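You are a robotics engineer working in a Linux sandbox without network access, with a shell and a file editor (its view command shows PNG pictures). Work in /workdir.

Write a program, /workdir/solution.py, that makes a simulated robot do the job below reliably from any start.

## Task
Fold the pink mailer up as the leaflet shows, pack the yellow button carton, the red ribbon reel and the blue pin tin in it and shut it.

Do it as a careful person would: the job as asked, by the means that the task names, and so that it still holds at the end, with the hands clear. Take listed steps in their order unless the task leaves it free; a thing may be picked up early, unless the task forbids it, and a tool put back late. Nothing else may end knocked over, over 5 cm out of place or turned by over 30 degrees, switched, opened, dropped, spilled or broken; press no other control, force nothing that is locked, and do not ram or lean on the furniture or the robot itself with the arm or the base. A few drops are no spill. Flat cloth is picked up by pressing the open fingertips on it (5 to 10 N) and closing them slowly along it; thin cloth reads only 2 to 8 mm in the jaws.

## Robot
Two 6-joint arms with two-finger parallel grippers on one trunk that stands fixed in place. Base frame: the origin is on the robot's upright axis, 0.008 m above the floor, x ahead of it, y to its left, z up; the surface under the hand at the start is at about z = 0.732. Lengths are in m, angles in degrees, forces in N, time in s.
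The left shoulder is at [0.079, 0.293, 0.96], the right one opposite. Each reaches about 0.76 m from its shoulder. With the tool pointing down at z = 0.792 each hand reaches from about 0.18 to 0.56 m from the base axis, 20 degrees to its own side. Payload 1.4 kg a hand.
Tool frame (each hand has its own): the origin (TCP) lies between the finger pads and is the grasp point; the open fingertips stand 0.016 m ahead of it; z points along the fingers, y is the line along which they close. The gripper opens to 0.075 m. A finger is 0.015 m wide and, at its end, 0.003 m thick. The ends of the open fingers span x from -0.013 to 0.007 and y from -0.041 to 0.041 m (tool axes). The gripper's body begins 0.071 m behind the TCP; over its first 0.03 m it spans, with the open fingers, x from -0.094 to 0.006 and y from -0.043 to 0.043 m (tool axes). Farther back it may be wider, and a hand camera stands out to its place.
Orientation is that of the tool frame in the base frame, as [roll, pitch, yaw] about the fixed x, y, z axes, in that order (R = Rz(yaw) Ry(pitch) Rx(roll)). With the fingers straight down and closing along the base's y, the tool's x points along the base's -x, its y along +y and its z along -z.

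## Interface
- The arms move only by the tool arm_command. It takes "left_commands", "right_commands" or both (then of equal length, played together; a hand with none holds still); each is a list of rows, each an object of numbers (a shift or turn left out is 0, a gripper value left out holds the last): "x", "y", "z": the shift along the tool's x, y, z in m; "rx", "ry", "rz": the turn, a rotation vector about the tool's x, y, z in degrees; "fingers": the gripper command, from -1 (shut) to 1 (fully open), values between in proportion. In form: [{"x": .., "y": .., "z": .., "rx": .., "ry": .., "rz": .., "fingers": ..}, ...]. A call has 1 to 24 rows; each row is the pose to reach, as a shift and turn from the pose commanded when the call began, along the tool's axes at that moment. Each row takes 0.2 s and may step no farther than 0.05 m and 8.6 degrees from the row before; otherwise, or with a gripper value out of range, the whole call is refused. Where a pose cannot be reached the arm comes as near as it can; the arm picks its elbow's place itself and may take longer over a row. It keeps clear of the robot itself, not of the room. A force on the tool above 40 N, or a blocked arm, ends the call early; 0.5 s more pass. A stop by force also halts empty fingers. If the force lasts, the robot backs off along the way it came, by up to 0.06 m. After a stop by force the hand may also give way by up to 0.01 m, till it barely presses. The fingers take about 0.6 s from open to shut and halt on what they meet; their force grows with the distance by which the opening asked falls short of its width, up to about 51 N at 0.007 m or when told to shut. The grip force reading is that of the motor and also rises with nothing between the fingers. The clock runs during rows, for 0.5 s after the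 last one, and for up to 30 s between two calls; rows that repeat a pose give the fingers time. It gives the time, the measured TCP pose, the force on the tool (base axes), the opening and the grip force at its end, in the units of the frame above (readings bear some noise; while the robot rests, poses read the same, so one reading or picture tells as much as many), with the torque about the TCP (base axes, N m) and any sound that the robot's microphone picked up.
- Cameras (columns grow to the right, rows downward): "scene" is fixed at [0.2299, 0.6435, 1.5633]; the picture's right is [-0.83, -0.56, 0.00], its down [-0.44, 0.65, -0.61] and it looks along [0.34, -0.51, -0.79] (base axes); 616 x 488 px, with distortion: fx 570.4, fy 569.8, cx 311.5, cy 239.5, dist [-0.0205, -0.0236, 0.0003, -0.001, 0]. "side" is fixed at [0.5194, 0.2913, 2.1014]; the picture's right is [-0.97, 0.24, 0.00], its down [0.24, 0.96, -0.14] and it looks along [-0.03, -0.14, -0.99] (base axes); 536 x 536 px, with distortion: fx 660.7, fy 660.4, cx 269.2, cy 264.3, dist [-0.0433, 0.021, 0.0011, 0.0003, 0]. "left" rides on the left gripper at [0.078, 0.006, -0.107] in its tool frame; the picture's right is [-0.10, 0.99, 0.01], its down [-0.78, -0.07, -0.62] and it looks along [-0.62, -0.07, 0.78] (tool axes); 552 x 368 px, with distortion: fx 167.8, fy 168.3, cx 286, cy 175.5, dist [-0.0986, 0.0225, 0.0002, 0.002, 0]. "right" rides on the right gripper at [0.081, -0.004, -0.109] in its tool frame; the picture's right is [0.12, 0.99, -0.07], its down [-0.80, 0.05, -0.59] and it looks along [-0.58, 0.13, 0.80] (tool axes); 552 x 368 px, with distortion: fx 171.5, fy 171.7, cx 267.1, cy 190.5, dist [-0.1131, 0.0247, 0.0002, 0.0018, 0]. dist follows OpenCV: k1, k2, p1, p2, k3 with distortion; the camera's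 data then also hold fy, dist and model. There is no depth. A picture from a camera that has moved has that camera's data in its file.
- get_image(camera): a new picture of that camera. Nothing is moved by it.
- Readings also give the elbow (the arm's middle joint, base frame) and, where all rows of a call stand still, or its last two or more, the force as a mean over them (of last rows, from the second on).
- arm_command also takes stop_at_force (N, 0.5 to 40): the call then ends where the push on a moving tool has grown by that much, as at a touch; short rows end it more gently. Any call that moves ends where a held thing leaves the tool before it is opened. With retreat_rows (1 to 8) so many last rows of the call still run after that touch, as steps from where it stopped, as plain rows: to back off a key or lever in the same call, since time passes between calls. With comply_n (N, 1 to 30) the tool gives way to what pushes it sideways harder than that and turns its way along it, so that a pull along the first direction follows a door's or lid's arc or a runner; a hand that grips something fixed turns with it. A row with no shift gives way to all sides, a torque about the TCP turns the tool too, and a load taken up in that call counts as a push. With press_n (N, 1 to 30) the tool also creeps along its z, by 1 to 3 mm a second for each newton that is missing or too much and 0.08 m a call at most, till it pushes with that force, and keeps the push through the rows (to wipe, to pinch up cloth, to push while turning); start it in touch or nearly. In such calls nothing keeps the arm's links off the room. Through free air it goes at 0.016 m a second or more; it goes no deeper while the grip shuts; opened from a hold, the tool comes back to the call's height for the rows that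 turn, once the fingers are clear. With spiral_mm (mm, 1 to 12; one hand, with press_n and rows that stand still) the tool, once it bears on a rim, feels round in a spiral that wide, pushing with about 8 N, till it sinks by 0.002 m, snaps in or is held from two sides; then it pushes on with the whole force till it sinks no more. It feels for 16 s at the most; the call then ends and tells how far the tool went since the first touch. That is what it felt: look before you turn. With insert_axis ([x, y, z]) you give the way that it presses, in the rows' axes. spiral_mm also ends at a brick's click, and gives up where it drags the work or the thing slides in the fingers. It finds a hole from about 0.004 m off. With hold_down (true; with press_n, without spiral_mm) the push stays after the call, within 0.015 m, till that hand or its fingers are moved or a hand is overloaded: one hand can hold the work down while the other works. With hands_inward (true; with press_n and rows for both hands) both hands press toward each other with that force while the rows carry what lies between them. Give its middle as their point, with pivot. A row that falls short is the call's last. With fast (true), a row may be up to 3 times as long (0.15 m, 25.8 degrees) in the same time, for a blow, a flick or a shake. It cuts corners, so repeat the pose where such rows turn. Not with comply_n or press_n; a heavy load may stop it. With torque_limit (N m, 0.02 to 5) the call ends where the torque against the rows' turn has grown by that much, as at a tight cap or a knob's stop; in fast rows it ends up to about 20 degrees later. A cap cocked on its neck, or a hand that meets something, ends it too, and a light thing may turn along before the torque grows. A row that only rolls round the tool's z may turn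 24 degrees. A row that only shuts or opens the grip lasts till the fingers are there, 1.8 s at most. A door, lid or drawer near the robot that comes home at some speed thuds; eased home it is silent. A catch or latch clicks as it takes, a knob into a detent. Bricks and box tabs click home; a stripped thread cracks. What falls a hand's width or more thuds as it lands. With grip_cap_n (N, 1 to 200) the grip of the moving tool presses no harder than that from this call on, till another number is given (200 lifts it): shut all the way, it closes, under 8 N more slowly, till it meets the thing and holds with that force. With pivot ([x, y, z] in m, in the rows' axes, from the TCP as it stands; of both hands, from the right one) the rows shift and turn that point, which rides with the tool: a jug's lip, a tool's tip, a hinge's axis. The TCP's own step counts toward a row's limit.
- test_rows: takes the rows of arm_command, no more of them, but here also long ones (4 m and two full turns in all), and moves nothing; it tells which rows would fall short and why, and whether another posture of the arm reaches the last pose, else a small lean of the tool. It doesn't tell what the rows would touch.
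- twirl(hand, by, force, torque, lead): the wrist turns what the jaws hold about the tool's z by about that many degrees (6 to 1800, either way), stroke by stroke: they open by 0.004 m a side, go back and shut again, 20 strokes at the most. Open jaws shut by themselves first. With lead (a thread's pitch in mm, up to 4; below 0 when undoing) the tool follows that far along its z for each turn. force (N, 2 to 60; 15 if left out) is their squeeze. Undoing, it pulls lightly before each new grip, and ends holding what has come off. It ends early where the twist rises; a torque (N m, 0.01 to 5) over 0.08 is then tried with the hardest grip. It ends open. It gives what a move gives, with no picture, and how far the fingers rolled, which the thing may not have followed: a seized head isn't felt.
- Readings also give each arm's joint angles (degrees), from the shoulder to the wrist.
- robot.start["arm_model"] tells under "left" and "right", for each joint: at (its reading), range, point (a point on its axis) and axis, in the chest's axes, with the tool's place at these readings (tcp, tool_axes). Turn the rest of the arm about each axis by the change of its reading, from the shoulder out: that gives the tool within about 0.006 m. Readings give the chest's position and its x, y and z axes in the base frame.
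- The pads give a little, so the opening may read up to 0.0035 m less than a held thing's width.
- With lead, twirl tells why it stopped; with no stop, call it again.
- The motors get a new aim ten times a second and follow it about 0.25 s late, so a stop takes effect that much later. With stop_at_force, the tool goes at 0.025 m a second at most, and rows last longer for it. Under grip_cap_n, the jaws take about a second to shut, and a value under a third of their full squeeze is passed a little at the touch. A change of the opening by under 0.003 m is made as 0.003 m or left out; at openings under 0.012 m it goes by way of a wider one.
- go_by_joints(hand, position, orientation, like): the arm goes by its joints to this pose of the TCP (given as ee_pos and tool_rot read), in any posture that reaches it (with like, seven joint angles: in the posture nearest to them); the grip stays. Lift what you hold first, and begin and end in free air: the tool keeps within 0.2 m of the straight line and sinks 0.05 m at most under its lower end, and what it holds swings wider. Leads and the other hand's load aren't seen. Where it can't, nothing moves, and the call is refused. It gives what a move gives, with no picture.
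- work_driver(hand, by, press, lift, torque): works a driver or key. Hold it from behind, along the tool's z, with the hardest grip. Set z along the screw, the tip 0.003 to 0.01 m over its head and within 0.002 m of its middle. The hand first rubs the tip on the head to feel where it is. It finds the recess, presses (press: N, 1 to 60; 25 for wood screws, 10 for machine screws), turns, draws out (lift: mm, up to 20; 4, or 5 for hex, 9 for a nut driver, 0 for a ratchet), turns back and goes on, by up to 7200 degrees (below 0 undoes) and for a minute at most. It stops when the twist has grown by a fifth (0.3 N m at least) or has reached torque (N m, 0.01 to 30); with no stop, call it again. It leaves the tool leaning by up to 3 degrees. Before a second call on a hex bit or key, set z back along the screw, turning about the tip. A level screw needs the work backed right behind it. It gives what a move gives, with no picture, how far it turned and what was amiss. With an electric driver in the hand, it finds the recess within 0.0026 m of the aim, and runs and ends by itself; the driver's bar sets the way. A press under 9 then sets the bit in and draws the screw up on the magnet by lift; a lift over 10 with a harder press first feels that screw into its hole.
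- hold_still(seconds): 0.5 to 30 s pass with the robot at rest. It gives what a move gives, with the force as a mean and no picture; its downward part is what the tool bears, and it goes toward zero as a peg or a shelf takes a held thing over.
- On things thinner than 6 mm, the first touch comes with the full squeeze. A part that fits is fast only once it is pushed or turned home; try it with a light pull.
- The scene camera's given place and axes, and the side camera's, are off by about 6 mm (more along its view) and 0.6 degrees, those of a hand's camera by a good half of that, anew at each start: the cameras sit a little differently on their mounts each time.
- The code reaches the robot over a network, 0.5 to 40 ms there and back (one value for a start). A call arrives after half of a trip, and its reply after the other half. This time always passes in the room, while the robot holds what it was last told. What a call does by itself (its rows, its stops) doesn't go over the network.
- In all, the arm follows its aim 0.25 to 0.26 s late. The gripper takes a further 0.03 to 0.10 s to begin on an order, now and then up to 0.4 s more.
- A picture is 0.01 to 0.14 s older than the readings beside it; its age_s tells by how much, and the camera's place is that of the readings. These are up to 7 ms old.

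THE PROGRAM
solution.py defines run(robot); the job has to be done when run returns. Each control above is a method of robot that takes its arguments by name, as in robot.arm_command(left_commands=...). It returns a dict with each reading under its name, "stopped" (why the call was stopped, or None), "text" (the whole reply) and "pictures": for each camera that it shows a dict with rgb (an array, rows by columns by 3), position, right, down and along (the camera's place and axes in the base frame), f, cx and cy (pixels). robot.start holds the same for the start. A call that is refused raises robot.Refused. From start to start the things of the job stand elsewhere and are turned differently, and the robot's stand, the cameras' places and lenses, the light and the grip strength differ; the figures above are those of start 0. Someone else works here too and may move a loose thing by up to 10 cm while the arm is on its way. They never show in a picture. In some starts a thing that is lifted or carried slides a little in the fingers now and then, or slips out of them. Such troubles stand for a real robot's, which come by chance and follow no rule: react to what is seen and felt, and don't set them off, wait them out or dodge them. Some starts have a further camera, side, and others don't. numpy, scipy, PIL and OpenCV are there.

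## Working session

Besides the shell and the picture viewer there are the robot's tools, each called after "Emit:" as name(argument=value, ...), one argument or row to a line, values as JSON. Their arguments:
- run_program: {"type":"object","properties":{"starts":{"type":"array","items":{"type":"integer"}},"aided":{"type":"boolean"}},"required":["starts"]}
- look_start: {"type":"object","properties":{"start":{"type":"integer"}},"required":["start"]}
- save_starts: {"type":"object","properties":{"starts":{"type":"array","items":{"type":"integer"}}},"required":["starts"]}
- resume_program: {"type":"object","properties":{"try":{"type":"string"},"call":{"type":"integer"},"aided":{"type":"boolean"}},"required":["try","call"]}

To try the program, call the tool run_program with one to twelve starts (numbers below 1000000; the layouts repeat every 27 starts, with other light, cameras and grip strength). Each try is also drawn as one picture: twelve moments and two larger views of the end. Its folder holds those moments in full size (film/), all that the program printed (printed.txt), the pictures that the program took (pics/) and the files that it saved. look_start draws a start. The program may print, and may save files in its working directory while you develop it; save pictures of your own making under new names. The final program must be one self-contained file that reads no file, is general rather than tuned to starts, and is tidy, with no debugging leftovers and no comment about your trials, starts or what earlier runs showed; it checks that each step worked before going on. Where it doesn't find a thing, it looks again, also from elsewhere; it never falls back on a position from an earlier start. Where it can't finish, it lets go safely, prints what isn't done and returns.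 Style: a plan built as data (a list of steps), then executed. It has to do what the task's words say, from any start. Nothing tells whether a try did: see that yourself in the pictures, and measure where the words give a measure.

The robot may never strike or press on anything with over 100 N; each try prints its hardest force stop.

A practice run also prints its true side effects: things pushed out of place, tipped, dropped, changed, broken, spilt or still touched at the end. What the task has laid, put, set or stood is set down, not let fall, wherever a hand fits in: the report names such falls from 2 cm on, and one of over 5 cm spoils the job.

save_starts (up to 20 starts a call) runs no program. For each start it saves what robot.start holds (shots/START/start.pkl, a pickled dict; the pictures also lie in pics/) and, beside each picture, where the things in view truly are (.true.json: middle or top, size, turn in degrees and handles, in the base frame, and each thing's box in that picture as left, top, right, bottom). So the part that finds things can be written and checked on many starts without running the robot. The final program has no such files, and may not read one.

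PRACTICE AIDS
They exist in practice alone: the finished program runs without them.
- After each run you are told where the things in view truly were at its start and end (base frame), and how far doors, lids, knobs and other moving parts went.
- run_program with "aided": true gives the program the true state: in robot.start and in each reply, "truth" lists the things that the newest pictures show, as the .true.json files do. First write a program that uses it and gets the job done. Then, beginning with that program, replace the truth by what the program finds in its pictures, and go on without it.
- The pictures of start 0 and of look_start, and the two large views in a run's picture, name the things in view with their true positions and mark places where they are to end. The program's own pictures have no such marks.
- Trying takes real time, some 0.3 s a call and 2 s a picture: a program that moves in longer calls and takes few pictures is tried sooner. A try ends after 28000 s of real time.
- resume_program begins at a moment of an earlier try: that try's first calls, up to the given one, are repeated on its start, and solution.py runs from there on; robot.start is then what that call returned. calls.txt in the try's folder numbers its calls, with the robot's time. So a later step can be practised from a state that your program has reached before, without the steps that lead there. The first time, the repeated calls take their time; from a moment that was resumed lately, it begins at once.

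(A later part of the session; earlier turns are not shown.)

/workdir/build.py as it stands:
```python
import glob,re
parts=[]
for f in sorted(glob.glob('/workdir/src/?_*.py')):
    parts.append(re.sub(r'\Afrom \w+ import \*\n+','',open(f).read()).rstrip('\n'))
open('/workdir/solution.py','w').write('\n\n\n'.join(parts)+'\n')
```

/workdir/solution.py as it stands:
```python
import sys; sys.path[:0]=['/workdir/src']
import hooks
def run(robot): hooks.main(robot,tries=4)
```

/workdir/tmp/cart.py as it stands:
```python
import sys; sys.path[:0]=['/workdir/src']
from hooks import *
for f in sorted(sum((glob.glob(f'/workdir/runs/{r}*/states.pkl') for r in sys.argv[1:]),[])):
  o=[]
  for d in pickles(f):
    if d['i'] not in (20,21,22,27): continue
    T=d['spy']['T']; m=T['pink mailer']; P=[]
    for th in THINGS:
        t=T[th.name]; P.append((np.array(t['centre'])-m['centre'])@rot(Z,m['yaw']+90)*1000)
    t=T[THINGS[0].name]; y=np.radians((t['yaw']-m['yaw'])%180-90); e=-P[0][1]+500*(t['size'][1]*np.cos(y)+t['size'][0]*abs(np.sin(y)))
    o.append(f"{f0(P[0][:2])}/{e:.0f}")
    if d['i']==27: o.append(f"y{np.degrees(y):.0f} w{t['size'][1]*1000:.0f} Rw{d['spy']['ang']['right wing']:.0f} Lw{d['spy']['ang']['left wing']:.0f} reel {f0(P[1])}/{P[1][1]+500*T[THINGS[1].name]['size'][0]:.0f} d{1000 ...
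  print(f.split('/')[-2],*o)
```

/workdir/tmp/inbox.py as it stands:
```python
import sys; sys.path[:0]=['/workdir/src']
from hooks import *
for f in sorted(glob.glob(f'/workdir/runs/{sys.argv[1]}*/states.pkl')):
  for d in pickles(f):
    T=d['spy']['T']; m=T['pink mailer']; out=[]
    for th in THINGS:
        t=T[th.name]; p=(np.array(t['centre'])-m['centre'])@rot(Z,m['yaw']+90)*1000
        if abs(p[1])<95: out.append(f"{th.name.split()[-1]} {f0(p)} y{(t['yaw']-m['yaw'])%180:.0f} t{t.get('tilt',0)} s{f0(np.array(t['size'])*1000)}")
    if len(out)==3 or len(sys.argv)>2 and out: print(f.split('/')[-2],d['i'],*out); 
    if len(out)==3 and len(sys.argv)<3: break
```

Emit:
run_program(
  starts=[140,147,149,151,153,155,157,160],
  aided=true,
)

```text
start 140: the program ran to its end; ended at 994 s after 1310 calls; force stops 0; side effects: none; picture: runs/142_start140/film.png
truly, at the start (base frame, m): pink mailer middle [0.387, 0.133, 0.736], turned -100.0 degrees; yellow button carton middle [0.31, -0.183, 0.751], turned -65.0 degrees; pink mailer inside top [0.391, 0.132, 0.737], turned -100.0 degrees; red ribbon reel middle [0.465, -0.143, 0.752], turned 70.0 degrees; blue pin tin middle [0.367, -0.157, 0.75], turned 99.0 degrees; pink mailer front wall middle [0.299, 0.149, 0.736], turned to 0.0 degrees (shut 90.0, open 0.0); pink mailer right front ear middle [0.279, 0.035, 0.736], turned to -0.0 degrees (shut 90.0, open 0.0); pink mailer right outer wall middle [0.365, 0.01, 0.736], turned to -0.0 degrees (shut 90.0, open 0.0); pink mailer right inner wall middle [0.353, -0.058, 0.736], turned to 0.0 degrees (shut 90.0, open 0.0); notions board middle [0.382, -0.157, 0.739], turned 110.0 degrees; pink mailer right wall top middle [0.359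, -0.024, 0.736], turned to 0.0 degrees (shut 90.0, open 0.0); pink mailer left front ear middle [0.321, 0.263, 0.736], turned to -0.0 degrees (shut 90.0, open 0.0); pink mailer back wall middle [0.477, 0.117, 0.736], turned to -0.0 degrees (shut 90.0, open 0.0); pink mailer left outer wall middle [0.41, 0.256, 0.736], turned to -0.0 degrees (shut 90.0, open 0.0); pink mailer right back ear middle [0.454, 0.003, 0.736], turned to 0.0 degrees (shut 90.0, open 0.0); pink mailer left wall top middle [0.416, 0.29, 0.736], turned to 0.0 degrees (shut 90.0, open 0.0)
truly, at the end (base frame, m): pink mailer right wall top middle [0.37, -0.054, 0.799], turned to 92.7 degrees (shut 90.0, open 0.0); notions board middle [0.382, -0.157, 0.739], turned 110.0 degrees; pink mailer left wall top middle [0.376, 0.126, 0.799], turned to 91.7 degrees (shut 90.0, open 0.0); pink mailer right outer wall middle [0.37, -0.058, 0.768], turned to 89.6 degrees (shut 90.0, open 0.0); pink mailer right lid wing middle [0.371, -0.046, 0.773], turned to 89.0 degrees (shut 90.0, open 0.0); pink mailer right inner wall middle [0.37, -0.05, 0.767], turned to 86.6 degrees (shut 90.0, open 0.0); pink mailer left outer wall middle [0.376, 0.129, 0.768], turned to 89.6 degrees (shut 90.0, open 0.0); pink mailer left lid wing middle [0.376, 0.118, 0.773], turned to 89.0 degrees (shut 90.0, open 0.0); pink mailer left inner wall middle [0.375, 0.122, 0.768], turned to 87.7 degrees (shut 90.0, open 0.0); pink mailer lid middle [0.373, 0.036, 0.796], turned to 91.5 degrees (shut 90.0, open 0.0); pink mailer back wall middle [0.431, 0.034, 0.767], turned to 90.8 degrees (shut 90.0, open 0.0); pink mailer tuck flap middle [0.317, 0.038, 0.766], turned to 88.1 degrees (shut 90.0, open 0.0); pink mailer front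 wall middle [0.313, 0.038, 0.767], turned to 89.4 degrees (shut 90.0, open 0.0); small yellow t-shirt middle [0.443, 0.628, 0.769], its own corners (two of the hem, then the upper outer ends) [[0.41, 0.619, 0.747], [0.435, 0.611, 0.74], [0.495, 0.538, 0.74], [0.422, 0.73, 0.74]], the middle of its top edge [0.488, 0.642, 0.74], 21% lying open; washing tub middle [0.442, 0.63, 0.779], turned -94.0 degrees; open mailing box middle [0.752, 0.46, 0.796], turned 145.0 degrees
truly, parts that move: pink mailer front wall turns from 90 (shut) to 0 (open) degrees: 0 at the start, 0 to 140.2 on the way, 89.4 at the end; pink mailer right front ear turns from 90 (shut) to 0 (open) degrees: -0 at the start, -11.1 to 152.1 on the way, 89.5 at the end; pink mailer right outer wall turns from 90 (shut) to 0 (open) degrees: -0 at the start, -0 to 90.4 on the way, 89.6 at the end; pink mailer right inner wall turns from 90 (shut) to 0 (open) degrees: 0 at the start, 0 to 110.1 on the way, 86.6 at the end; pink mailer right wall top turns from 90 (shut) to 0 (open) degrees: 0 at the start, 0 to 94 on the way, 92.7 at the end; pink mailer left front ear turns from 90 (shut) to 0 (open) degrees: -0 at the start, -11.1 to 146.5 on the way, 89.5 at the end; pink mailer back wall turns from 90 (shut) to 0 (open) degrees: -0 at the start, -0 to 142.7 on the way, 90.8 at the end; pink mailer left outer wall turns from 90 (shut) to 0 (open) degrees: -0 at the start, -0 to 90.5 on the way, 89.6 at the end

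start 147: the program ran to its end; ended at 1018 s after 1314 calls; force stops 0; side effects: none; picture: runs/142_start147/film.png
truly, at the start (base frame, m): pink mailer middle [0.373, 0.041, 0.742], turned -74.0 degrees; yellow button carton middle [0.544, -0.279, 0.758], turned -152.0 degrees; pink mailer inside top [0.377, 0.042, 0.743], turned -74.0 degrees; red ribbon reel middle [0.389, -0.329, 0.758], turned 16.0 degrees; blue pin tin middle [0.469, -0.297, 0.758], turned -104.0 degrees; pink mailer front wall middle [0.286, 0.017, 0.742], turned to 0.0 degrees (shut 90.0, open 0.0); pink mailer right front ear middle [0.319, -0.095, 0.742], turned to -0.0 degrees (shut 90.0, open 0.0); pink mailer left front ear middle [0.256, 0.129, 0.742], turned to -0.0 degrees (shut 90.0, open 0.0); pink mailer right outer wall middle [0.407, -0.079, 0.742], turned to -0.0 degrees (shut 90.0, open 0.0); pink mailer left outer wall middle [0.339, 0.162, 0.742], turned to -0.0 degrees (shut 90.0, open 0.0); pink mailer right wall top middle [0.417, -0.113, 0.742], turned to 0.0 degrees (shut 90.0, open 0.0); pink mailer back wall middle [0.46, 0.066, 0.742], turned to -0.0 degrees (shut 90.0, open 0.0); pink mailer left wall top middle [0.33, 0.195, 0.742], turned to 0.0 degrees (shut 90.0, open 0.0); pink mailer right inner wall middle [0.426, -0.146, 0.742], turned to 0.0 degrees (shut 90.0, open 0.0); pink mailer right back ear middle [0.491, -0.046, 0.742], turned to 0.0 degrees (shut 90.0, open 0.0); pink mailer left inner wall middle [0.321, 0.228, 0.742], turned to 0.0 degrees (shut 90.0, open 0.0)
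truly, at the end (base frame, m): pink mailer right wall top middle [0.37, -0.079, 0.805], turned to 92.8 degrees (shut 90.0, open 0.0); pink mailer left wall top middle [0.389, 0.1, 0.805], turned to 92.7 degrees (shut 90.0, open 0.0); pink mailer right outer wall middle [0.369, -0.082, 0.774], turned to 89.6 degrees (shut 90.0, open 0.0); pink mailer right lid wing middle [0.371, -0.071, 0.779], turned to 89.0 degrees (shut 90.0, open 0.0); pink mailer right inner wall middle [0.37, -0.075, 0.774], turned to 86.6 degrees (shut 90.0, open 0.0); pink mailer left outer wall middle [0.39, 0.104, 0.774], turned to 89.6 degrees (shut 90.0, open 0.0); pink mailer left lid wing middle [0.389, 0.092, 0.779], turned to 89.0 degrees (shut 90.0, open 0.0); pink mailer left inner wall middle [0.389, 0.096, 0.774], turned to 86.7 degrees (shut 90.0, open 0.0); notions board middle [0.481, -0.302, 0.745], turned -79.0 degrees; pink mailer lid middle [0.38, 0.01, 0.803], turned to 91.5 degrees (shut 90.0, open 0.0); pink mailer back wall middle [0.438, 0.004, 0.774], turned to 90.8 degrees (shut 90.0, open 0.0); pink mailer tuck flap middle [0.323, 0.017, 0.772], turned to 88.1 degrees (shut 90.0, open 0.0); pink mailer front wall middle [0.32, 0.017, 0.773], turned to 89.4 degrees (shut 90.0, open 0.0); small yellow t-shirt middle [0.478, 0.52, 0.775], its own corners (two of the hem, then the upper outer ends) [[0.445, 0.511, 0.753], [0.47, 0.503, 0.746], [0.529, 0.429, 0.745], [0.46, 0.622, 0.746]], the middle of its top edge [0.523, 0.533, 0.746], 21% lying open; washing tub middle [0.477, 0.522, 0.781], turned -95.0 degrees; open mailing box middle [0.789, 0.374, 0.802], turned 15.0 degrees
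truly, parts that move: pink mailer front wall turns from 90 (shut) to 0 (open) degrees: 0 at the start, 0 to 139.9 on the way, 89.4 at the end; pink mailer right front ear turns from 90 (shut) to 0 (open) degrees: -0 at the start, -10.5 to 152 on the way, 89.5 at the end; pink mailer left front ear turns from 90 (shut) to 0 (open) degrees: -0 at the start, -10.5 to 148.7 on the way, 89.5 at the end; pink mailer right outer wall turns from 90 (shut) to 0 (open) degrees: -0 at the start, -0 to 90.5 on the way, 89.6 at the end; pink mailer left outer wall turns from 90 (shut) to 0 (open) degrees: -0 at the start, -0 to 90.5 on the way, 89.6 at the end; pink mailer right wall top turns from 90 (shut) to 0 (open) degrees: 0 at the start, 0 to 97.9 on the way, 92.8 at the end; pink mailer back wall turns from 90 (shut) to 0 (open) degrees: -0 at the start, -0 to 145.4 on the way, 90.8 at the end; pink mailer left wall top turns from 90 (shut) to 0 (open) degrees: 0 at the start, 0 to 98.2 on the way, 92.7 at the end

start 149: the program ran to its end; ended at 1016 s after 1353 calls; force stops 0; side effects: none; picture: runs/142_start149/film.png
truly, at the start (base frame, m): pink mailer middle [0.328, 0.175, 0.739], turned -79.0 degrees; yellow button carton middle [0.494, -0.106, 0.754], turned -124.0 degrees; pink mailer inside top [0.332, 0.176, 0.74], turned -79.0 degrees; red ribbon reel middle [0.328, -0.105, 0.754], turned -72.0 degrees; blue pin tin middle [0.426, -0.086, 0.754], turned 136.0 degrees; pink mailer back wall middle [0.417, 0.193, 0.739], turned to -0.0 degrees (shut 90.0, open 0.0); pink mailer right inner wall middle [0.366, -0.015, 0.739], turned to 0.0 degrees (shut 90.0, open 0.0); notions board middle [0.421, -0.108, 0.742], turned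 -89.0 degrees; pink mailer left outer wall middle [0.304, 0.298, 0.739], turned to -0.0 degrees (shut 90.0, open 0.0); pink mailer right wall top middle [0.359, 0.018, 0.739], turned to 0.0 degrees (shut 90.0, open 0.0); pink mailer front wall middle [0.239, 0.158, 0.739], turned to 0.0 degrees (shut 90.0, open 0.0); pink mailer left back ear middle [0.393, 0.306, 0.739], turned to 0.0 degrees (shut 90.0, open 0.0); pink mailer right outer wall middle [0.352, 0.053, 0.739], turned to -0.0 degrees (shut 90.0, open 0.0); pink mailer left wall top middle [0.297, 0.332, 0.739], turned to 0.0 degrees (shut 90.0, open 0.0); pink mailer right front ear middle [0.263, 0.044, 0.739], turned to -0.0 degrees (shut 90.0, open 0.0); pink mailer left front ear middle [0.218, 0.272, 0.739], turned to -0.0 degrees (shut 90.0, open 0.0)
truly, at the end (base frame, m): pink mailer right wall top middle [0.387, -0.019, 0.802], turned to 92.0 degrees (shut 90.0, open 0.0); pink mailer left wall top middle [0.393, 0.162, 0.802], turned to 93.3 degrees (shut 90.0, open 0.0); notions board middle [0.421, -0.108, 0.742], turned -89.0 degrees; pink mailer right outer wall middle [0.387, -0.022, 0.771], turned to 89.6 degrees (shut 90.0, open 0.0); pink mailer right lid wing middle [0.389, -0.011, 0.776], turned to 89.0 degrees (shut 90.0, open 0.0); pink mailer left outer wall middle [0.393, 0.165, 0.771], turned to 89.6 degrees (shut 90.0, open 0.0); pink mailer right inner wall middle [0.388, -0.015, 0.771], turned to 87.4 degrees (shut 90.0, open 0.0); pink mailer left lid wing middle [0.393, 0.154, 0.776], turned to 89.0 degrees (shut 90.0, open 0.0); pink mailer left inner wall middle [0.392, 0.158, 0.771], turned to 86.0 degrees (shut 90.0, open 0.0); pink mailer lid middle [0.391, 0.071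, 0.8], turned to 91.5 degrees (shut 90.0, open 0.0); pink mailer back wall middle [0.448, 0.07, 0.771], turned to 90.8 degrees (shut 90.0, open 0.0); pink mailer tuck flap middle [0.334, 0.073, 0.769], turned to 88.1 degrees (shut 90.0, open 0.0); pink mailer front wall middle [0.331, 0.073, 0.77], turned to 89.4 degrees (shut 90.0, open 0.0); mailer leaflet middle [0.758, 0.202, 0.87], turned -89.0 degrees; open mailing box middle [0.635, 0.604, 0.799], turned 167.0 degrees; small yellow t-shirt middle [0.379, 0.696, 0.772], its own corners (two of the hem, then the upper outer ends) [[0.347, 0.685, 0.75], [0.373, 0.678, 0.742], [0.436, 0.609, 0.742], [0.354, 0.797, 0.743]], the middle of its top edge [0.423, 0.712, 0.743], 21% lying open
truly, parts that move: pink mailer back wall turns from 90 (shut) to 0 (open) degrees: -0 at the start, -0 to 142.1 on the way, 90.8 at the end; pink mailer right inner wall turns from 90 (shut) to 0 (open) degrees: 0 at the start, 0 to 110.5 on the way, 87.4 at the end; pink mailer left outer wall turns from 90 (shut) to 0 (open) degrees: -0 at the start, -0 to 90.5 on the way, 89.6 at the end; pink mailer right wall top turns from 90 (shut) to 0 (open) degrees: 0 at the start, 0 to 93.2 on the way, 92 at the end; pink mailer front wall turns from 90 (shut) to 0 (open) degrees: 0 at the start, 0 to 139.4 on the way, 89.4 at the end; pink mailer left back ear turns from 90 (shut) to 0 (open) degrees: 0 at the start, -12.8 to 145.2 on the way, 89.5 at the end; pink mailer right outer wall turns from 90 (shut) to 0 (open) degrees: -0 at the start, -0 to 90.4 on the way, 89.6 at the end; pink mailer left wall top turns from 90 (shut) to 0 (open) degrees: 0 at the start, 0 to 98 on the way, 93.3 at the end

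start 151: the program ran to its end; ended at 1107 s after 1480 calls; force stops 0; side effects: none; picture: runs/142_start151/film.png
truly, at the start (base frame, m): pink mailer middle [0.389, 0.14, 0.748], turned -84.0 degrees; yellow button carton middle [0.512, -0.166, 0.763], turned -68.0 degrees; pink mailer inside top [0.393, 0.141, 0.749], turned -84.0 degrees; red ribbon reel middle [0.335, -0.176, 0.764], turned 32.0 degrees; blue pin tin middle [0.405, -0.172, 0.763], turned 141.0 degrees; pink mailer front wall middle [0.299, 0.132, 0.748], turned to 0.0 degrees (shut 90.0, open 0.0); pink mailer right front ear middle [0.311, 0.016, 0.748], turned to -0.0 degrees (shut 90.0, open 0.0); notions board middle [0.419, -0.164, 0.751], turned -90.0 degrees; pink mailer right outer wall middle [0.401, 0.016, 0.748], turned to -0.0 degrees (shut 90.0, open 0.0); pink mailer right inner wall middle [0.408, -0.053, 0.748], turned to 0.0 degrees (shut 90.0, open 0.0); pink mailer left front ear middle [0.289, 0.247, 0.748], turned to -0.0 degrees (shut 90.0, open 0.0); pink mailer right wall top middle [0.404, -0.019, 0.748], turned to 0.0 degrees (shut 90.0, open 0.0); pink mailer left outer wall middle [0.377, 0.265, 0.748], turned to -0.0 degrees (shut 90.0, open 0.0); pink mailer back wall middle [0.479, 0.149, 0.748], turned to -0.0 degrees (shut 90.0, open 0.0); pink mailer right back ear middle [0.489, 0.033, 0.748], turned to 0.0 degrees (shut 90.0, open 0.0); pink mailer left wall top middle [0.373, 0.299, 0.748], turned to 0.0 degrees (shut 90.0, open 0.0)
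truly, at the end (base frame, m): pink mailer right wall top middle [0.365, -0.086, 0.811], turned to 92.7 degrees (shut 90.0, open 0.0); pink mailer left wall top middle [0.378, 0.094, 0.811], turned to 92.3 degrees (shut 90.0, open 0.0); notions board middle [0.419, -0.164, 0.751], turned -90.0 degrees; pink mailer right outer wall middle [0.365, -0.089, 0.78], turned to 89.6 degrees (shut 90.0, open 0.0); pink mailer right lid wing middle [0.367, -0.078, 0.785], turned to 90.7 degrees (shut 90.0, open 0.0); pink mailer right inner wall middle [0.366, -0.082, 0.78], turned to 86.7 degrees (shut 90.0, open 0.0); pink mailer left outer wall middle [0.378, 0.097, 0.78], turned to 89.6 degrees (shut 90.0, open 0.0); pink mailer left lid wing middle [0.378, 0.086, 0.785], turned to 89.0 degrees (shut 90.0, open 0.0); pink mailer left inner wall middle [0.378, 0.09, 0.78], turned to 87.0 degrees (shut 90.0, open 0.0); pink mailer lid middle [0.372, 0.004, 0.809], turned to 91.5 degrees (shut 90.0, open 0.0); pink mailer back wall middle [0.43, 0.0, 0.78], turned to 90.8 degrees (shut 90.0, open 0.0); pink mailer tuck flap middle [0.316, 0.008, 0.778], turned to 88.1 degrees (shut 90.0, open 0.0); pink mailer front wall middle [0.313, 0.008, 0.779], turned to 89.4 degrees (shut 90.0, open 0.0); small yellow t-shirt middle [0.407, 0.616, 0.781], its own corners (two of the hem, then the upper outer ends) [[0.376, 0.605, 0.759], [0.401, 0.598, 0.752], [0.465, 0.53, 0.752], [0.382, 0.717, 0.752]], the middle of its top edge [0.452, 0.633, 0.752], 21% lying open; washing tub middle [0.407, 0.618, 0.791], turned -91.0 degrees; mailer leaflet middle [0.809, 0.083, 0.879], turned -90.0 degrees
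truly, parts that move: pink mailer front wall turns from 90 (shut) to 0 (open) degrees: 0 at the start, 0 to 140.3 on the way, 89.4 at the end; pink mailer right front ear turns from 90 (shut) to 0 (open) degrees: -0 at the start, -11.4 to 152.3 on the way, 89.5 at the end; pink mailer right outer wall turns from 90 (shut) to 0 (open) degrees: -0 at the start, -0.1 to 90.5 on the way, 89.6 at the end; pink mailer right inner wall turns from 90 (shut) to 0 (open) degrees: 0 at the start, 0 to 106.4 on the way, 86.7 at the end; pink mailer left front ear turns from 90 (shut) to 0 (open) degrees: -0 at the start, -11.4 to 144.9 on the way, 89.5 at the end; pink mailer right wall top turns from 90 (shut) to 0 (open) degrees: 0 at the start, 0 to 98.2 on the way, 92.7 at the end; pink mailer left outer wall turns from 90 (shut) to 0 (open) degrees: -0 at the start, -0 to 90.5 on the way, 89.6 at the end; pink mailer back wall turns from 90 (shut) to 0 (open) degrees: -0 at the start, -0 to 144.3 on the way, 90.8 at the end
pack the red ribbon reel: the red ribbon reel is not where it belongs
pack the red ribbon reel: the red ribbon reel is not where it belongs
see that the yellow button carton still lies right: the yellow button carton had to be moved first

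start 153: the program ran to its end; ended at 1184 s after 1444 calls; force stops 0; side effects: none; picture: runs/142_start153/film.png
truly, at the start (base frame, m): pink mailer middle [0.429, 0.194, 0.737], turned -101.0 degrees; yellow button carton middle [0.521, -0.06, 0.752], turned -110.0 degrees; pink mailer inside top [0.433, 0.194, 0.738], turned -101.0 degrees; red ribbon reel middle [0.687, -0.058, 0.753], turned 17.0 degrees; blue pin tin middle [0.616, -0.074, 0.752], turned -102.0 degrees; pink mailer front wall middle [0.341, 0.212, 0.737], turned to 0.0 degrees (shut 90.0, open 0.0); pink mailer left front ear middle [0.365, 0.326, 0.737], turned to -0.0 degrees (shut 90.0, open 0.0); pink mailer right front ear middle [0.319, 0.098, 0.737], turned to -0.0 degrees (shut 90.0, open 0.0); pink mailer left outer wall middle [0.454, 0.317, 0.737], turned to -0.0 degrees (shut 90.0, open 0.0); pink mailer right outer wall middle [0.404, 0.072, 0.737], turned to -0.0 degrees (shut 90.0, open 0.0); pink mailer left wall top middle [0.461, 0.351, 0.737], turned to 0.0 degrees (shut 90.0, open 0.0); pink mailer back wall middle [0.518, 0.177, 0.737], turned to -0.0 degrees (shut 90.0, open 0.0); pink mailer right wall top middle [0.398, 0.038, 0.737], turned to 0.0 degrees (shut 90.0, open 0.0); pink mailer left inner wall middle [0.467, 0.385, 0.737], turned to 0.0 degrees (shut 90.0, open 0.0); pink mailer left back ear middle [0.54, 0.291, 0.737], turned to 0.0 degrees (shut 90.0, open 0.0); pink mailer right inner wall middle [0.391, 0.004, 0.737], turned to 0.0 degrees (shut 90.0, open 0.0)
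truly, at the end (base frame, m): pink mailer right wall top middle [0.368, -0.069, 0.8], turned to 92.8 degrees (shut 90.0, open 0.0); pink mailer left wall top middle [0.376, 0.111, 0.8], turned to 93.0 degrees (shut 90.0, open 0.0); pink mailer right outer wall middle [0.368, -0.073, 0.769], turned to 89.6 degrees (shut 90.0, open 0.0); pink mailer left outer wall middle [0.376, 0.114, 0.769], turned to 89.6 degrees (shut 90.0, open 0.0); pink mailer right lid wing middle [0.369, -0.061, 0.774], turned to 90.1 degrees (shut 90.0, open 0.0); pink mailer right inner wall middle [0.368, -0.065, 0.769], turned to 86.6 degrees (shut 90.0, open 0.0); pink mailer left lid wing middle [0.376, 0.103, 0.774], turned to 89.0 degrees (shut 90.0, open 0.0); pink mailer left inner wall middle [0.376, 0.107, 0.769], turned to 86.4 degrees (shut 90.0, open 0.0); pink mailer lid middle [0.373, 0.021, 0.798], turned to 91.5 degrees (shut 90.0, open 0.0); pink mailer back wall middle [0.43, 0.018, 0.769], turned to 90.8 degrees (shut 90.0, open 0.0); pink mailer tuck flap middle [0.316, 0.023, 0.767], turned to 88.1 degrees (shut 90.0, open 0.0); pink mailer front wall middle [0.313, 0.023, 0.768], turned to 89.4 degrees (shut 90.0, open 0.0); notions board middle [0.602, -0.067, 0.74], turned 88.0 degrees
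truly, parts that move: pink mailer front wall turns from 90 (shut) to 0 (open) degrees: 0 at the start, 0 to 139.9 on the way, 89.4 at the end; pink mailer left front ear turns from 90 (shut) to 0 (open) degrees: -0 at the start, -10.4 to 149 on the way, 89.5 at the end; pink mailer right front ear turns from 90 (shut) to 0 (open) degrees: -0 at the start, -10.4 to 149.2 on the way, 89.5 at the end; pink mailer left outer wall turns from 90 (shut) to 0 (open) degrees: -0 at the start, -0 to 90.5 on the way, 89.6 at the end; pink mailer right outer wall turns from 90 (shut) to 0 (open) degrees: -0 at the start, -0 to 90.4 on the way, 89.6 at the end; pink mailer left wall top turns from 90 (shut) to 0 (open) degrees: 0 at the start, 0 to 98.2 on the way, 93 at the end; pink mailer back wall turns from 90 (shut) to 0 (open) degrees: -0 at the start, -0 to 143.3 on the way, 90.8 at the end; pink mailer right wall top turns from 90 (shut) to 0 (open) degrees: 0 at the start, 0 to 98 on the way, 92.8 at the end
pack the red ribbon reel: the red ribbon reel is not where it belongs

start 155: the program ran to its end; ended at 1058 s after 1408 calls; force stops 0; side effects: none; picture: runs/142_start155/film.png
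truly, at the start (base frame, m): pink mailer middle [0.413, 0.133, 0.744], turned -131.0 degrees; yellow button carton middle [0.419, -0.159, 0.76], turned 112.0 degrees; pink mailer inside top [0.416, 0.13, 0.745], turned -131.0 degrees; red ribbon reel middle [0.278, -0.122, 0.76], turned -49.0 degrees; blue pin tin middle [0.351, -0.122, 0.76], turned -105.0 degrees; notions board middle [0.353, -0.135, 0.747], turned -105.0 degrees; pink mailer front wall middle [0.344, 0.192, 0.744], turned to 0.0 degrees (shut 90.0, open 0.0); pink mailer right inner wall middle [0.287, -0.014, 0.744], turned to 0.0 degrees (shut 90.0, open 0.0); pink mailer left front ear middle [0.421, 0.279, 0.744], turned to -0.0 degrees (shut 90.0, open 0.0); pink mailer right front ear middle [0.27, 0.103, 0.744], turned to -0.0 degrees (shut 90.0, open 0.0); pink mailer right wall top middle [0.309, 0.012, 0.744], turned to 0.0 degrees (shut 90.0, open 0.0); pink mailer left outer wall middle [0.494, 0.228, 0.744], turned to -0.0 degrees (shut 90.0, open 0.0); pink mailer right outer wall middle [0.332, 0.038, 0.744], turned to -0.0 degrees (shut 90.0, open 0.0); pink mailer right back ear middle [0.405, -0.013, 0.744], turned to 0.0 degrees (shut 90.0, open 0.0); pink mailer back wall middle [0.482, 0.074, 0.744], turned to -0.0 degrees (shut 90.0, open 0.0); pink mailer left wall top middle [0.517, 0.254, 0.744], turned to 0.0 degrees (shut 90.0, open 0.0)
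truly, at the end (base frame, m): pink mailer right wall top middle [0.377, -0.051, 0.807], turned to 92.7 degrees (shut 90.0, open 0.0); pink mailer left wall top middle [0.378, 0.129, 0.807], turned to 93.0 degrees (shut 90.0, open 0.0); notions board middle [0.353, -0.135, 0.747], turned -105.0 degrees; pink mailer right outer wall middle [0.377, -0.055, 0.776], turned to 89.6 degrees (shut 90.0, open 0.0); pink mailer right lid wing middle [0.378, -0.044, 0.781], turned to 89.0 degrees (shut 90.0, open 0.0); pink mailer right inner wall middle [0.377, -0.047, 0.775], turned to 86.7 degrees (shut 90.0, open 0.0); pink mailer left outer wall middle [0.378, 0.132, 0.776], turned to 89.6 degrees (shut 90.0, open 0.0); pink mailer left lid wing middle [0.379, 0.121, 0.781], turned to 90.7 degrees (shut 90.0, open 0.0); pink mailer left inner wall middle [0.378, 0.125, 0.775], turned to 86.3 degrees (shut 90.0, open 0.0); pink mailer lid middle [0.378, 0.039, 0.804], turned to 91.5 degrees (shut 90.0, open 0.0); pink mailer back wall middle [0.436, 0.039, 0.775], turned to 90.8 degrees (shut 90.0, open 0.0); pink mailer tuck flap middle [0.321, 0.039, 0.774], turned to 88.1 degrees (shut 90.0, open 0.0); pink mailer front wall middle [0.318, 0.039, 0.775], turned to 89.4 degrees (shut 90.0, open 0.0); small yellow t-shirt middle [0.447, 0.65, 0.777], its own corners (two of the hem, then the upper outer ends) [[0.414, 0.643, 0.755], [0.439, 0.633, 0.747], [0.495, 0.559, 0.747], [0.43, 0.753, 0.748]], the middle of its top edge [0.492, 0.663, 0.748], 21% lying open; washing tub middle [0.446, 0.652, 0.783], turned -96.0 degrees; mailer leaflet middle [0.802, 0.097, 0.875], turned -96.0 degrees
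truly, parts that move: pink mailer front wall turns from 90 (shut) to 0 (open) degrees: 0 at the start, 0 to 138.7 on the way, 89.4 at the end; pink mailer right inner wall turns from 90 (shut) to 0 (open) degrees: 0 at the start, 0 to 110.5 on the way, 86.7 at the end; pink mailer left front ear turns from 90 (shut) to 0 (open) degrees: -0 at the start, -8.1 to 144.8 on the way, 89.5 at the end; pink mailer right front ear turns from 90 (shut) to 0 (open) degrees: -0 at the start, -8.1 to 150.1 on the way, 89.5 at the end; pink mailer right wall top turns from 90 (shut) to 0 (open) degrees: 0 at the start, 0 to 93.9 on the way, 92.7 at the end; pink mailer left outer wall turns from 90 (shut) to 0 (open) degrees: -0 at the start, -0 to 90.4 on the way, 89.6 at the end; pink mailer right outer wall turns from 90 (shut) to 0 (open) degrees: -0 at the start, -0 to 90.4 on the way, 89.6 at the end; pink mailer right back ear turns from 90 (shut) to 0 (open) degrees: 0 at the start, -12.6 to 145.3 on the way, 89.5 at the end
slide the blank within reach: the blank did not slide all the way
slide the blank within reach: the blank did not slide all the way
slide the blank within reach: the blank did not slide all the way
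lift the front wall off the table: the front crease stands at 3 degrees

start 157: the program ran to its end; ended at 1113 s after 1481 calls; force stops 0; side effects: none; picture: runs/142_start157/film.png
truly, at the start (base frame, m): pink mailer middle [0.341, 0.09, 0.732], turned -111.0 degrees; yellow button carton middle [0.49, -0.22, 0.748], turned 21.0 degrees; pink mailer inside top [0.345, 0.088, 0.733], turned -111.0 degrees; red ribbon reel middle [0.336, -0.217, 0.748], turned 76.0 degrees; blue pin tin middle [0.406, -0.246, 0.748], turned 72.0 degrees; notions board middle [0.419, -0.224, 0.735], turned -90.0 degrees; pink mailer front wall middle [0.257, 0.122, 0.732], turned to 0.0 degrees (shut 90.0, open 0.0); pink mailer right front ear middle [0.217, 0.013, 0.732], turned to -0.0 degrees (shut 90.0, open 0.0); pink mailer right inner wall middle [0.272, -0.092, 0.732], turned to 0.0 degrees (shut 90.0, open 0.0); pink mailer right outer wall middle [0.297, -0.027, 0.732], turned to -0.0 degrees (shut 90.0, open 0.0); pink mailer right wall top middle [0.285, -0.06, 0.732], turned to 0.0 degrees (shut 90.0, open 0.0); pink mailer right back ear middle [0.383, -0.051, 0.732], turned to 0.0 degrees (shut 90.0, open 0.0); pink mailer right lid wing middle [0.472, -0.073, 0.732], turned to 0.0 degrees (shut 90.0, open 0.0); pink mailer back wall middle [0.426, 0.057, 0.732], turned to -0.0 degrees (shut 90.0, open 0.0); pink mailer left front ear middle [0.299, 0.23, 0.732], turned to -0.0 degrees (shut 90.0, open 0.0); pink mailer left outer wall middle [0.386, 0.206, 0.732], turned to -0.0 degrees (shut 90.0, open 0.0)
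truly, at the end (base frame, m): pink mailer right wall top middle [0.374, -0.08, 0.795], turned to 92.7 degrees (shut 90.0, open 0.0); pink mailer left wall top middle [0.385, 0.1, 0.795], turned to 93.1 degrees (shut 90.0, open 0.0); notions board middle [0.419, -0.224, 0.735], turned -90.0 degrees; pink mailer right outer wall middle [0.373, -0.083, 0.764], turned to 89.6 degrees (shut 90.0, open 0.0); pink mailer left outer wall middle [0.385, 0.104, 0.764], turned to 89.6 degrees (shut 90.0, open 0.0); pink mailer right lid wing middle [0.375, -0.071, 0.769], turned to 92.0 degrees (shut 90.0, open 0.0); pink mailer right inner wall middle [0.374, -0.076, 0.764], turned to 86.6 degrees (shut 90.0, open 0.0); pink mailer left lid wing middle [0.385, 0.091, 0.769], turned to 91.9 degrees (shut 90.0, open 0.0); pink mailer left inner wall middle [0.385, 0.097, 0.764], turned to 86.2 degrees (shut 90.0, open 0.0); pink mailer lid middle [0.38, 0.01, 0.793], turned to 91.5 degrees (shut 90.0, open 0.0); pink mailer back wall middle [0.438, 0.007, 0.764], turned to 90.8 degrees (shut 90.0, open 0.0); pink mailer tuck flap middle [0.323, 0.014, 0.762], turned to 88.1 degrees (shut 90.0, open 0.0); pink mailer front wall middle [0.32, 0.014, 0.763], turned to 89.4 degrees (shut 90.0, open 0.0); open mailing box middle [0.625, 0.485, 0.792], turned -6.0 degrees; small yellow t-shirt middle [0.396, 0.599, 0.765], its own corners (two of the hem, then the upper outer ends) [[0.364, 0.589, 0.743], [0.389, 0.581, 0.736], [0.451, 0.511, 0.736], [0.372, 0.7, 0.736]], the middle of its top edge [0.44, 0.615, 0.736], 21% lying open; washing tub middle [0.395, 0.601, 0.773], turned -92.0 degrees
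truly, parts that move: pink mailer front wall turns from 90 (shut) to 0 (open) degrees: 0 at the start, 0 to 139.8 on the way, 89.4 at the end; pink mailer right front ear turns from 90 (shut) to 0 (open) degrees: -0 at the start, -10.3 to 151.1 on the way, 89.5 at the end; pink mailer right inner wall turns from 90 (shut) to 0 (open) degrees: 0 at the start, 0 to 109.6 on the way, 86.6 at the end; pink mailer right outer wall turns from 90 (shut) to 0 (open) degrees: -0 at the start, -0 to 90.4 on the way, 89.6 at the end; pink mailer right wall top turns from 90 (shut) to 0 (open) degrees: 0 at the start, 0 to 98.1 on the way, 92.7 at the end; pink mailer right back ear turns from 90 (shut) to 0 (open) degrees: 0 at the start, -27.8 to 146.1 on the way, 89.5 at the end; pink mailer right lid wing turns from 90 (shut) to 0 (open) degrees: 0 at the start, 0 to 156.4 on the way, 92 at the end; pink mailer back wall turns from 90 (shut) to 0 (open) degrees: -0 at the start, -0 to 147.9 on the way, 90.8 at the end
slide the blank within reach: the blank did not slide all the way
pack the red ribbon reel: the red ribbon reel is not where it belongs
see that the yellow button carton still lies right: the yellow button carton had to be moved first
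fold the right lid wing in: the right wing crease stands at 80 degrees

start 160: the program ran to its end; ended at 985 s after 1265 calls; force stops 0; side effects: none; picture: runs/142_start160/film.png
truly, at the start (base frame, m): pink mailer middle [0.401, 0.124, 0.748], turned -94.0 degrees; yellow button carton middle [0.638, -0.203, 0.763], turned -52.0 degrees; pink mailer inside top [0.405, 0.123, 0.749], turned -94.0 degrees; red ribbon reel middle [0.468, -0.184, 0.764], turned -101.0 degrees; blue pin tin middle [0.563, -0.222, 0.763], turned -2.0 degrees; pink mailer front wall middle [0.312, 0.131, 0.748], turned to 0.0 degrees (shut 90.0, open 0.0); pink mailer right front ear middle [0.304, 0.015, 0.748], turned to -0.0 degrees (shut 90.0, open 0.0); pink mailer right outer wall middle [0.392, -0.001, 0.748], turned to -0.0 degrees (shut 90.0, open 0.0); pink mailer right wall top middle [0.389, -0.036, 0.748], turned to 0.0 degrees (shut 90.0, open 0.0); pink mailer left front ear middle [0.322, 0.246, 0.748], turned to -0.0 degrees (shut 90.0, open 0.0); pink mailer right inner wall middle [0.387, -0.07, 0.748], turned to 0.0 degrees (shut 90.0, open 0.0); pink mailer left outer wall middle [0.411, 0.248, 0.748], turned to -0.0 degrees (shut 90.0, open 0.0); pink mailer right back ear middle [0.481, 0.001, 0.748], turned to 0.0 degrees (shut 90.0, open 0.0); pink mailer back wall middle [0.492, 0.117, 0.748], turned to -0.0 degrees (shut 90.0, open 0.0); pink mailer left wall top middle [0.414, 0.283, 0.748], turned to 0.0 degrees (shut 90.0, open 0.0); pink mailer left back ear middle [0.499, 0.233, 0.748], turned to 0.0 degrees (shut 90.0, open 0.0)
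truly, at the end (base frame, m): pink mailer right wall top middle [0.373, -0.084, 0.811], turned to 93.0 degrees (shut 90.0, open 0.0); pink mailer left wall top middle [0.39, 0.096, 0.811], turned to 92.8 degrees (shut 90.0, open 0.0); pink mailer right outer wall middle [0.372, -0.087, 0.78], turned to 89.6 degrees (shut 90.0, open 0.0); pink mailer right lid wing middle [0.374, -0.076, 0.785], turned to 89.0 degrees (shut 90.0, open 0.0); pink mailer right inner wall middle [0.373, -0.08, 0.78], turned to 86.3 degrees (shut 90.0, open 0.0); pink mailer left outer wall middle [0.39, 0.099, 0.78], turned to 89.6 degrees (shut 90.0, open 0.0); pink mailer left lid wing middle [0.39, 0.088, 0.785], turned to 89.0 degrees (shut 90.0, open 0.0); pink mailer left inner wall middle [0.389, 0.092, 0.78], turned to 86.6 degrees (shut 90.0, open 0.0); pink mailer lid middle [0.382, 0.006, 0.809], turned to 91.5 degrees (shut 90.0, open 0.0); pink mailer back wall middle [0.439, 0.0, 0.78], turned to 90.8 degrees (shut 90.0, open 0.0); notions board middle [0.561, -0.203, 0.751], turned -90.0 degrees; pink mailer tuck flap middle [0.325, 0.011, 0.778], turned to 88.1 degrees (shut 90.0, open 0.0); pink mailer front wall middle [0.322, 0.012, 0.779], turned to 89.4 degrees (shut 90.0, open 0.0); small yellow t-shirt middle [0.451, 0.584, 0.781], its own corners (two of the hem, then the upper outer ends) [[0.419, 0.571, 0.759], [0.445, 0.566, 0.752], [0.513, 0.5, 0.752], [0.42, 0.683, 0.752]], the middle of its top edge [0.494, 0.603, 0.752], 21% lying open; washing tub middle [0.45, 0.586, 0.79], turned -88.0 degrees
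truly, parts that move: pink mailer front wall turns from 90 (shut) to 0 (open) degrees: 0 at the start, 0 to 139.1 on the way, 89.4 at the end; pink mailer right front ear turns from 90 (shut) to 0 (open) degrees: -0 at the start, -8.9 to 150.7 on the way, 89.5 at the end; pink mailer right outer wall turns from 90 (shut) to 0 (open) degrees: -0 at the start, -0 to 90.4 on the way, 89.6 at the end; pink mailer right wall top turns from 90 (shut) to 0 (open) degrees: 0 at the start, 0 to 95 on the way, 93 at the end; pink mailer left front ear turns from 90 (shut) to 0 (open) degrees: -0 at the start, -8.9 to 148.7 on the way, 89.5 at the end; pink mailer right inner wall turns from 90 (shut) to 0 (open) degrees: 0 at the start, 0 to 109.3 on the way, 86.3 at the end; pink mailer left outer wall turns from 90 (shut) to 0 (open) degrees: -0 at the start, -0 to 90.4 on the way, 89.6 at the end; pink mailer right back ear turns from 90 (shut) to 0 (open) degrees: 0 at the start, -16.1 to 148 on the way, 89.5 at the end
see that the yellow button carton still lies right: the yellow button carton had to be moved first
```

```bash
cd /workdir; python3 build.py; python3 tmp/inbox.py 142 | cut -c1-150; python3 tmp/cart.py 142 | cut -c1-150; grep -hE "FAIL|GAVE|CRASH" runs/142_start15[13]/log.txt | cut -c1-110; grep -E "\[(19|2[0-3])\]" runs/142_start153/log.txt | cut -c1-60
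```

```text
142_start140 22 carton 3,-53,9 y90 t0 s71,45,16 reel 22,42,10 y150 t0 s55,55,18 tin -17,6,9 y158 t0 s48,48,15
142_start147 22 carton 2,-51,10 y89 t0 s72,45,17 reel 18,39,10 y131 t0 s55,55,16 tin -22,3,10 y169 t0 s45,45,17
142_start149 22 carton 11,-53,9 y92 t0 s72,45,15 reel 21,40,9 y161 t0 s52,52,16 tin -19,2,9 y13 t0 s49,49,15
142_start151 22 carton 7,-53,10 y88 t0 s75,47,16 reel 9,41,11 y71 t0 s49,49,18 tin -18,1,9 y40 t0 s44,44,16
142_start153 22 carton 10,-51,9 y90 t0 s69,43,16 reel 19,45,11 y93 t0 s56,56,18 tin -21,4,9 y147 t0 s45,45,16
142_start155 22 carton 2,-53,10 y90 t0 s70,44,17 reel 17,47,9 y154 t0 s50,50,16 tin -20,0,10 y139 t0 s44,44,17
142_start157 22 carton 6,-55,10 y87 t0 s69,43,17 reel 24,41,10 y119 t0 s54,54,16 tin -19,1,10 y154 t0 s45,45,16
142_start160 22 carton -3,-54,9 y87 t0 s68,43,16 reel 20,42,10 y160 t0 s55,55,18 tin -19,4,10 y74 t0 s50,50,16
142_start140 4,-53/76 4,-52/75 3,-53/76 3,-53/76 y0 w45 Rw88 Lw86 reel 20,42,10/70 d55 tin -18,6,9 d48
142_start147 2,-48/72 2,-49/73 2,-51/74 2,-51/74 y-1 w45 Rw87 Lw88 reel 18,39,10/66 d55 tin -23,3,10 d45
142_start149 11,-51/74 11,-51/73 11,-53/77 12,-53/77 y2 w45 Rw89 Lw87 reel 21,40,9/66 d52 tin -18,2,9 d49
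142_start151 8,-53/78 7,-53/78 7,-53/78 6,-49/74 y-2 w47 Rw91 Lw88 reel 10,40,11/64 d49 tin -18,0,9 d44
142_start153 9,-52/74 10,-51/73 10,-51/73 10,-51/73 y1 w43 Rw90 Lw88 reel 18,45,11/73 d56 tin -20,4,9 d45
142_start155 2,-54/77 2,-53/76 2,-53/75 2,-53/76 y-1 w44 Rw87 Lw91 reel 18,47,9/72 d50 tin -20,-0,10 d44
142_start157 7,-54/76 7,-55/78 6,-55/78 6,-54/77 y-2 w43 Rw92 Lw92 reel 23,42,10/69 d54 tin -20,0,10 d45
142_start160 -3,-53/77 -3,-54/78 -3,-54/77 -2,-53/77 y-4 w43 Rw86 Lw87 reel 21,43,10/70 d55 tin -20,4,10 d50
#979 712s [20] pack right FAIL the red ribbon reel is not where it belongs 397,70,-2
#1037 765s [20] pack right FAIL the red ribbon reel is not where it belongs 425,76,-2
#1185 885s [22] pack right FAIL the yellow button carton had to be moved first 393,65,2
#1073 854s [20] pack right FAIL the red ribbon reel is not where it belongs 389,124,9
#1013 791s [19] pack right ok 385,120,10
#1073 854s [20] pack right FAIL the red ribbon reel is not w
#1127 909s [20] pack right ok 395,127,9
#1181 967s [21] pack right ok 395,127,9
#1185 967s [22] pack right ok 395,127,9
#1189 967s [23] pack right ok 395,127,9
```

```bash
cd /workdir; python3 build.py; awk 'length>115{print FILENAME":"NR": "length}' solution.py; grep -cE "hooks|pickle|truth|sys\.path" solution.py; python3 -c "import solution; print(len(solution.PLAN))"; cp solution.py tmp/solution143.py; rm -rf tmp/src143; cp -r src tmp/src143; md5sum solution.py
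```

```text
2
29
0f6574adfc59600cf7261f1a55b1069d  solution.py
```

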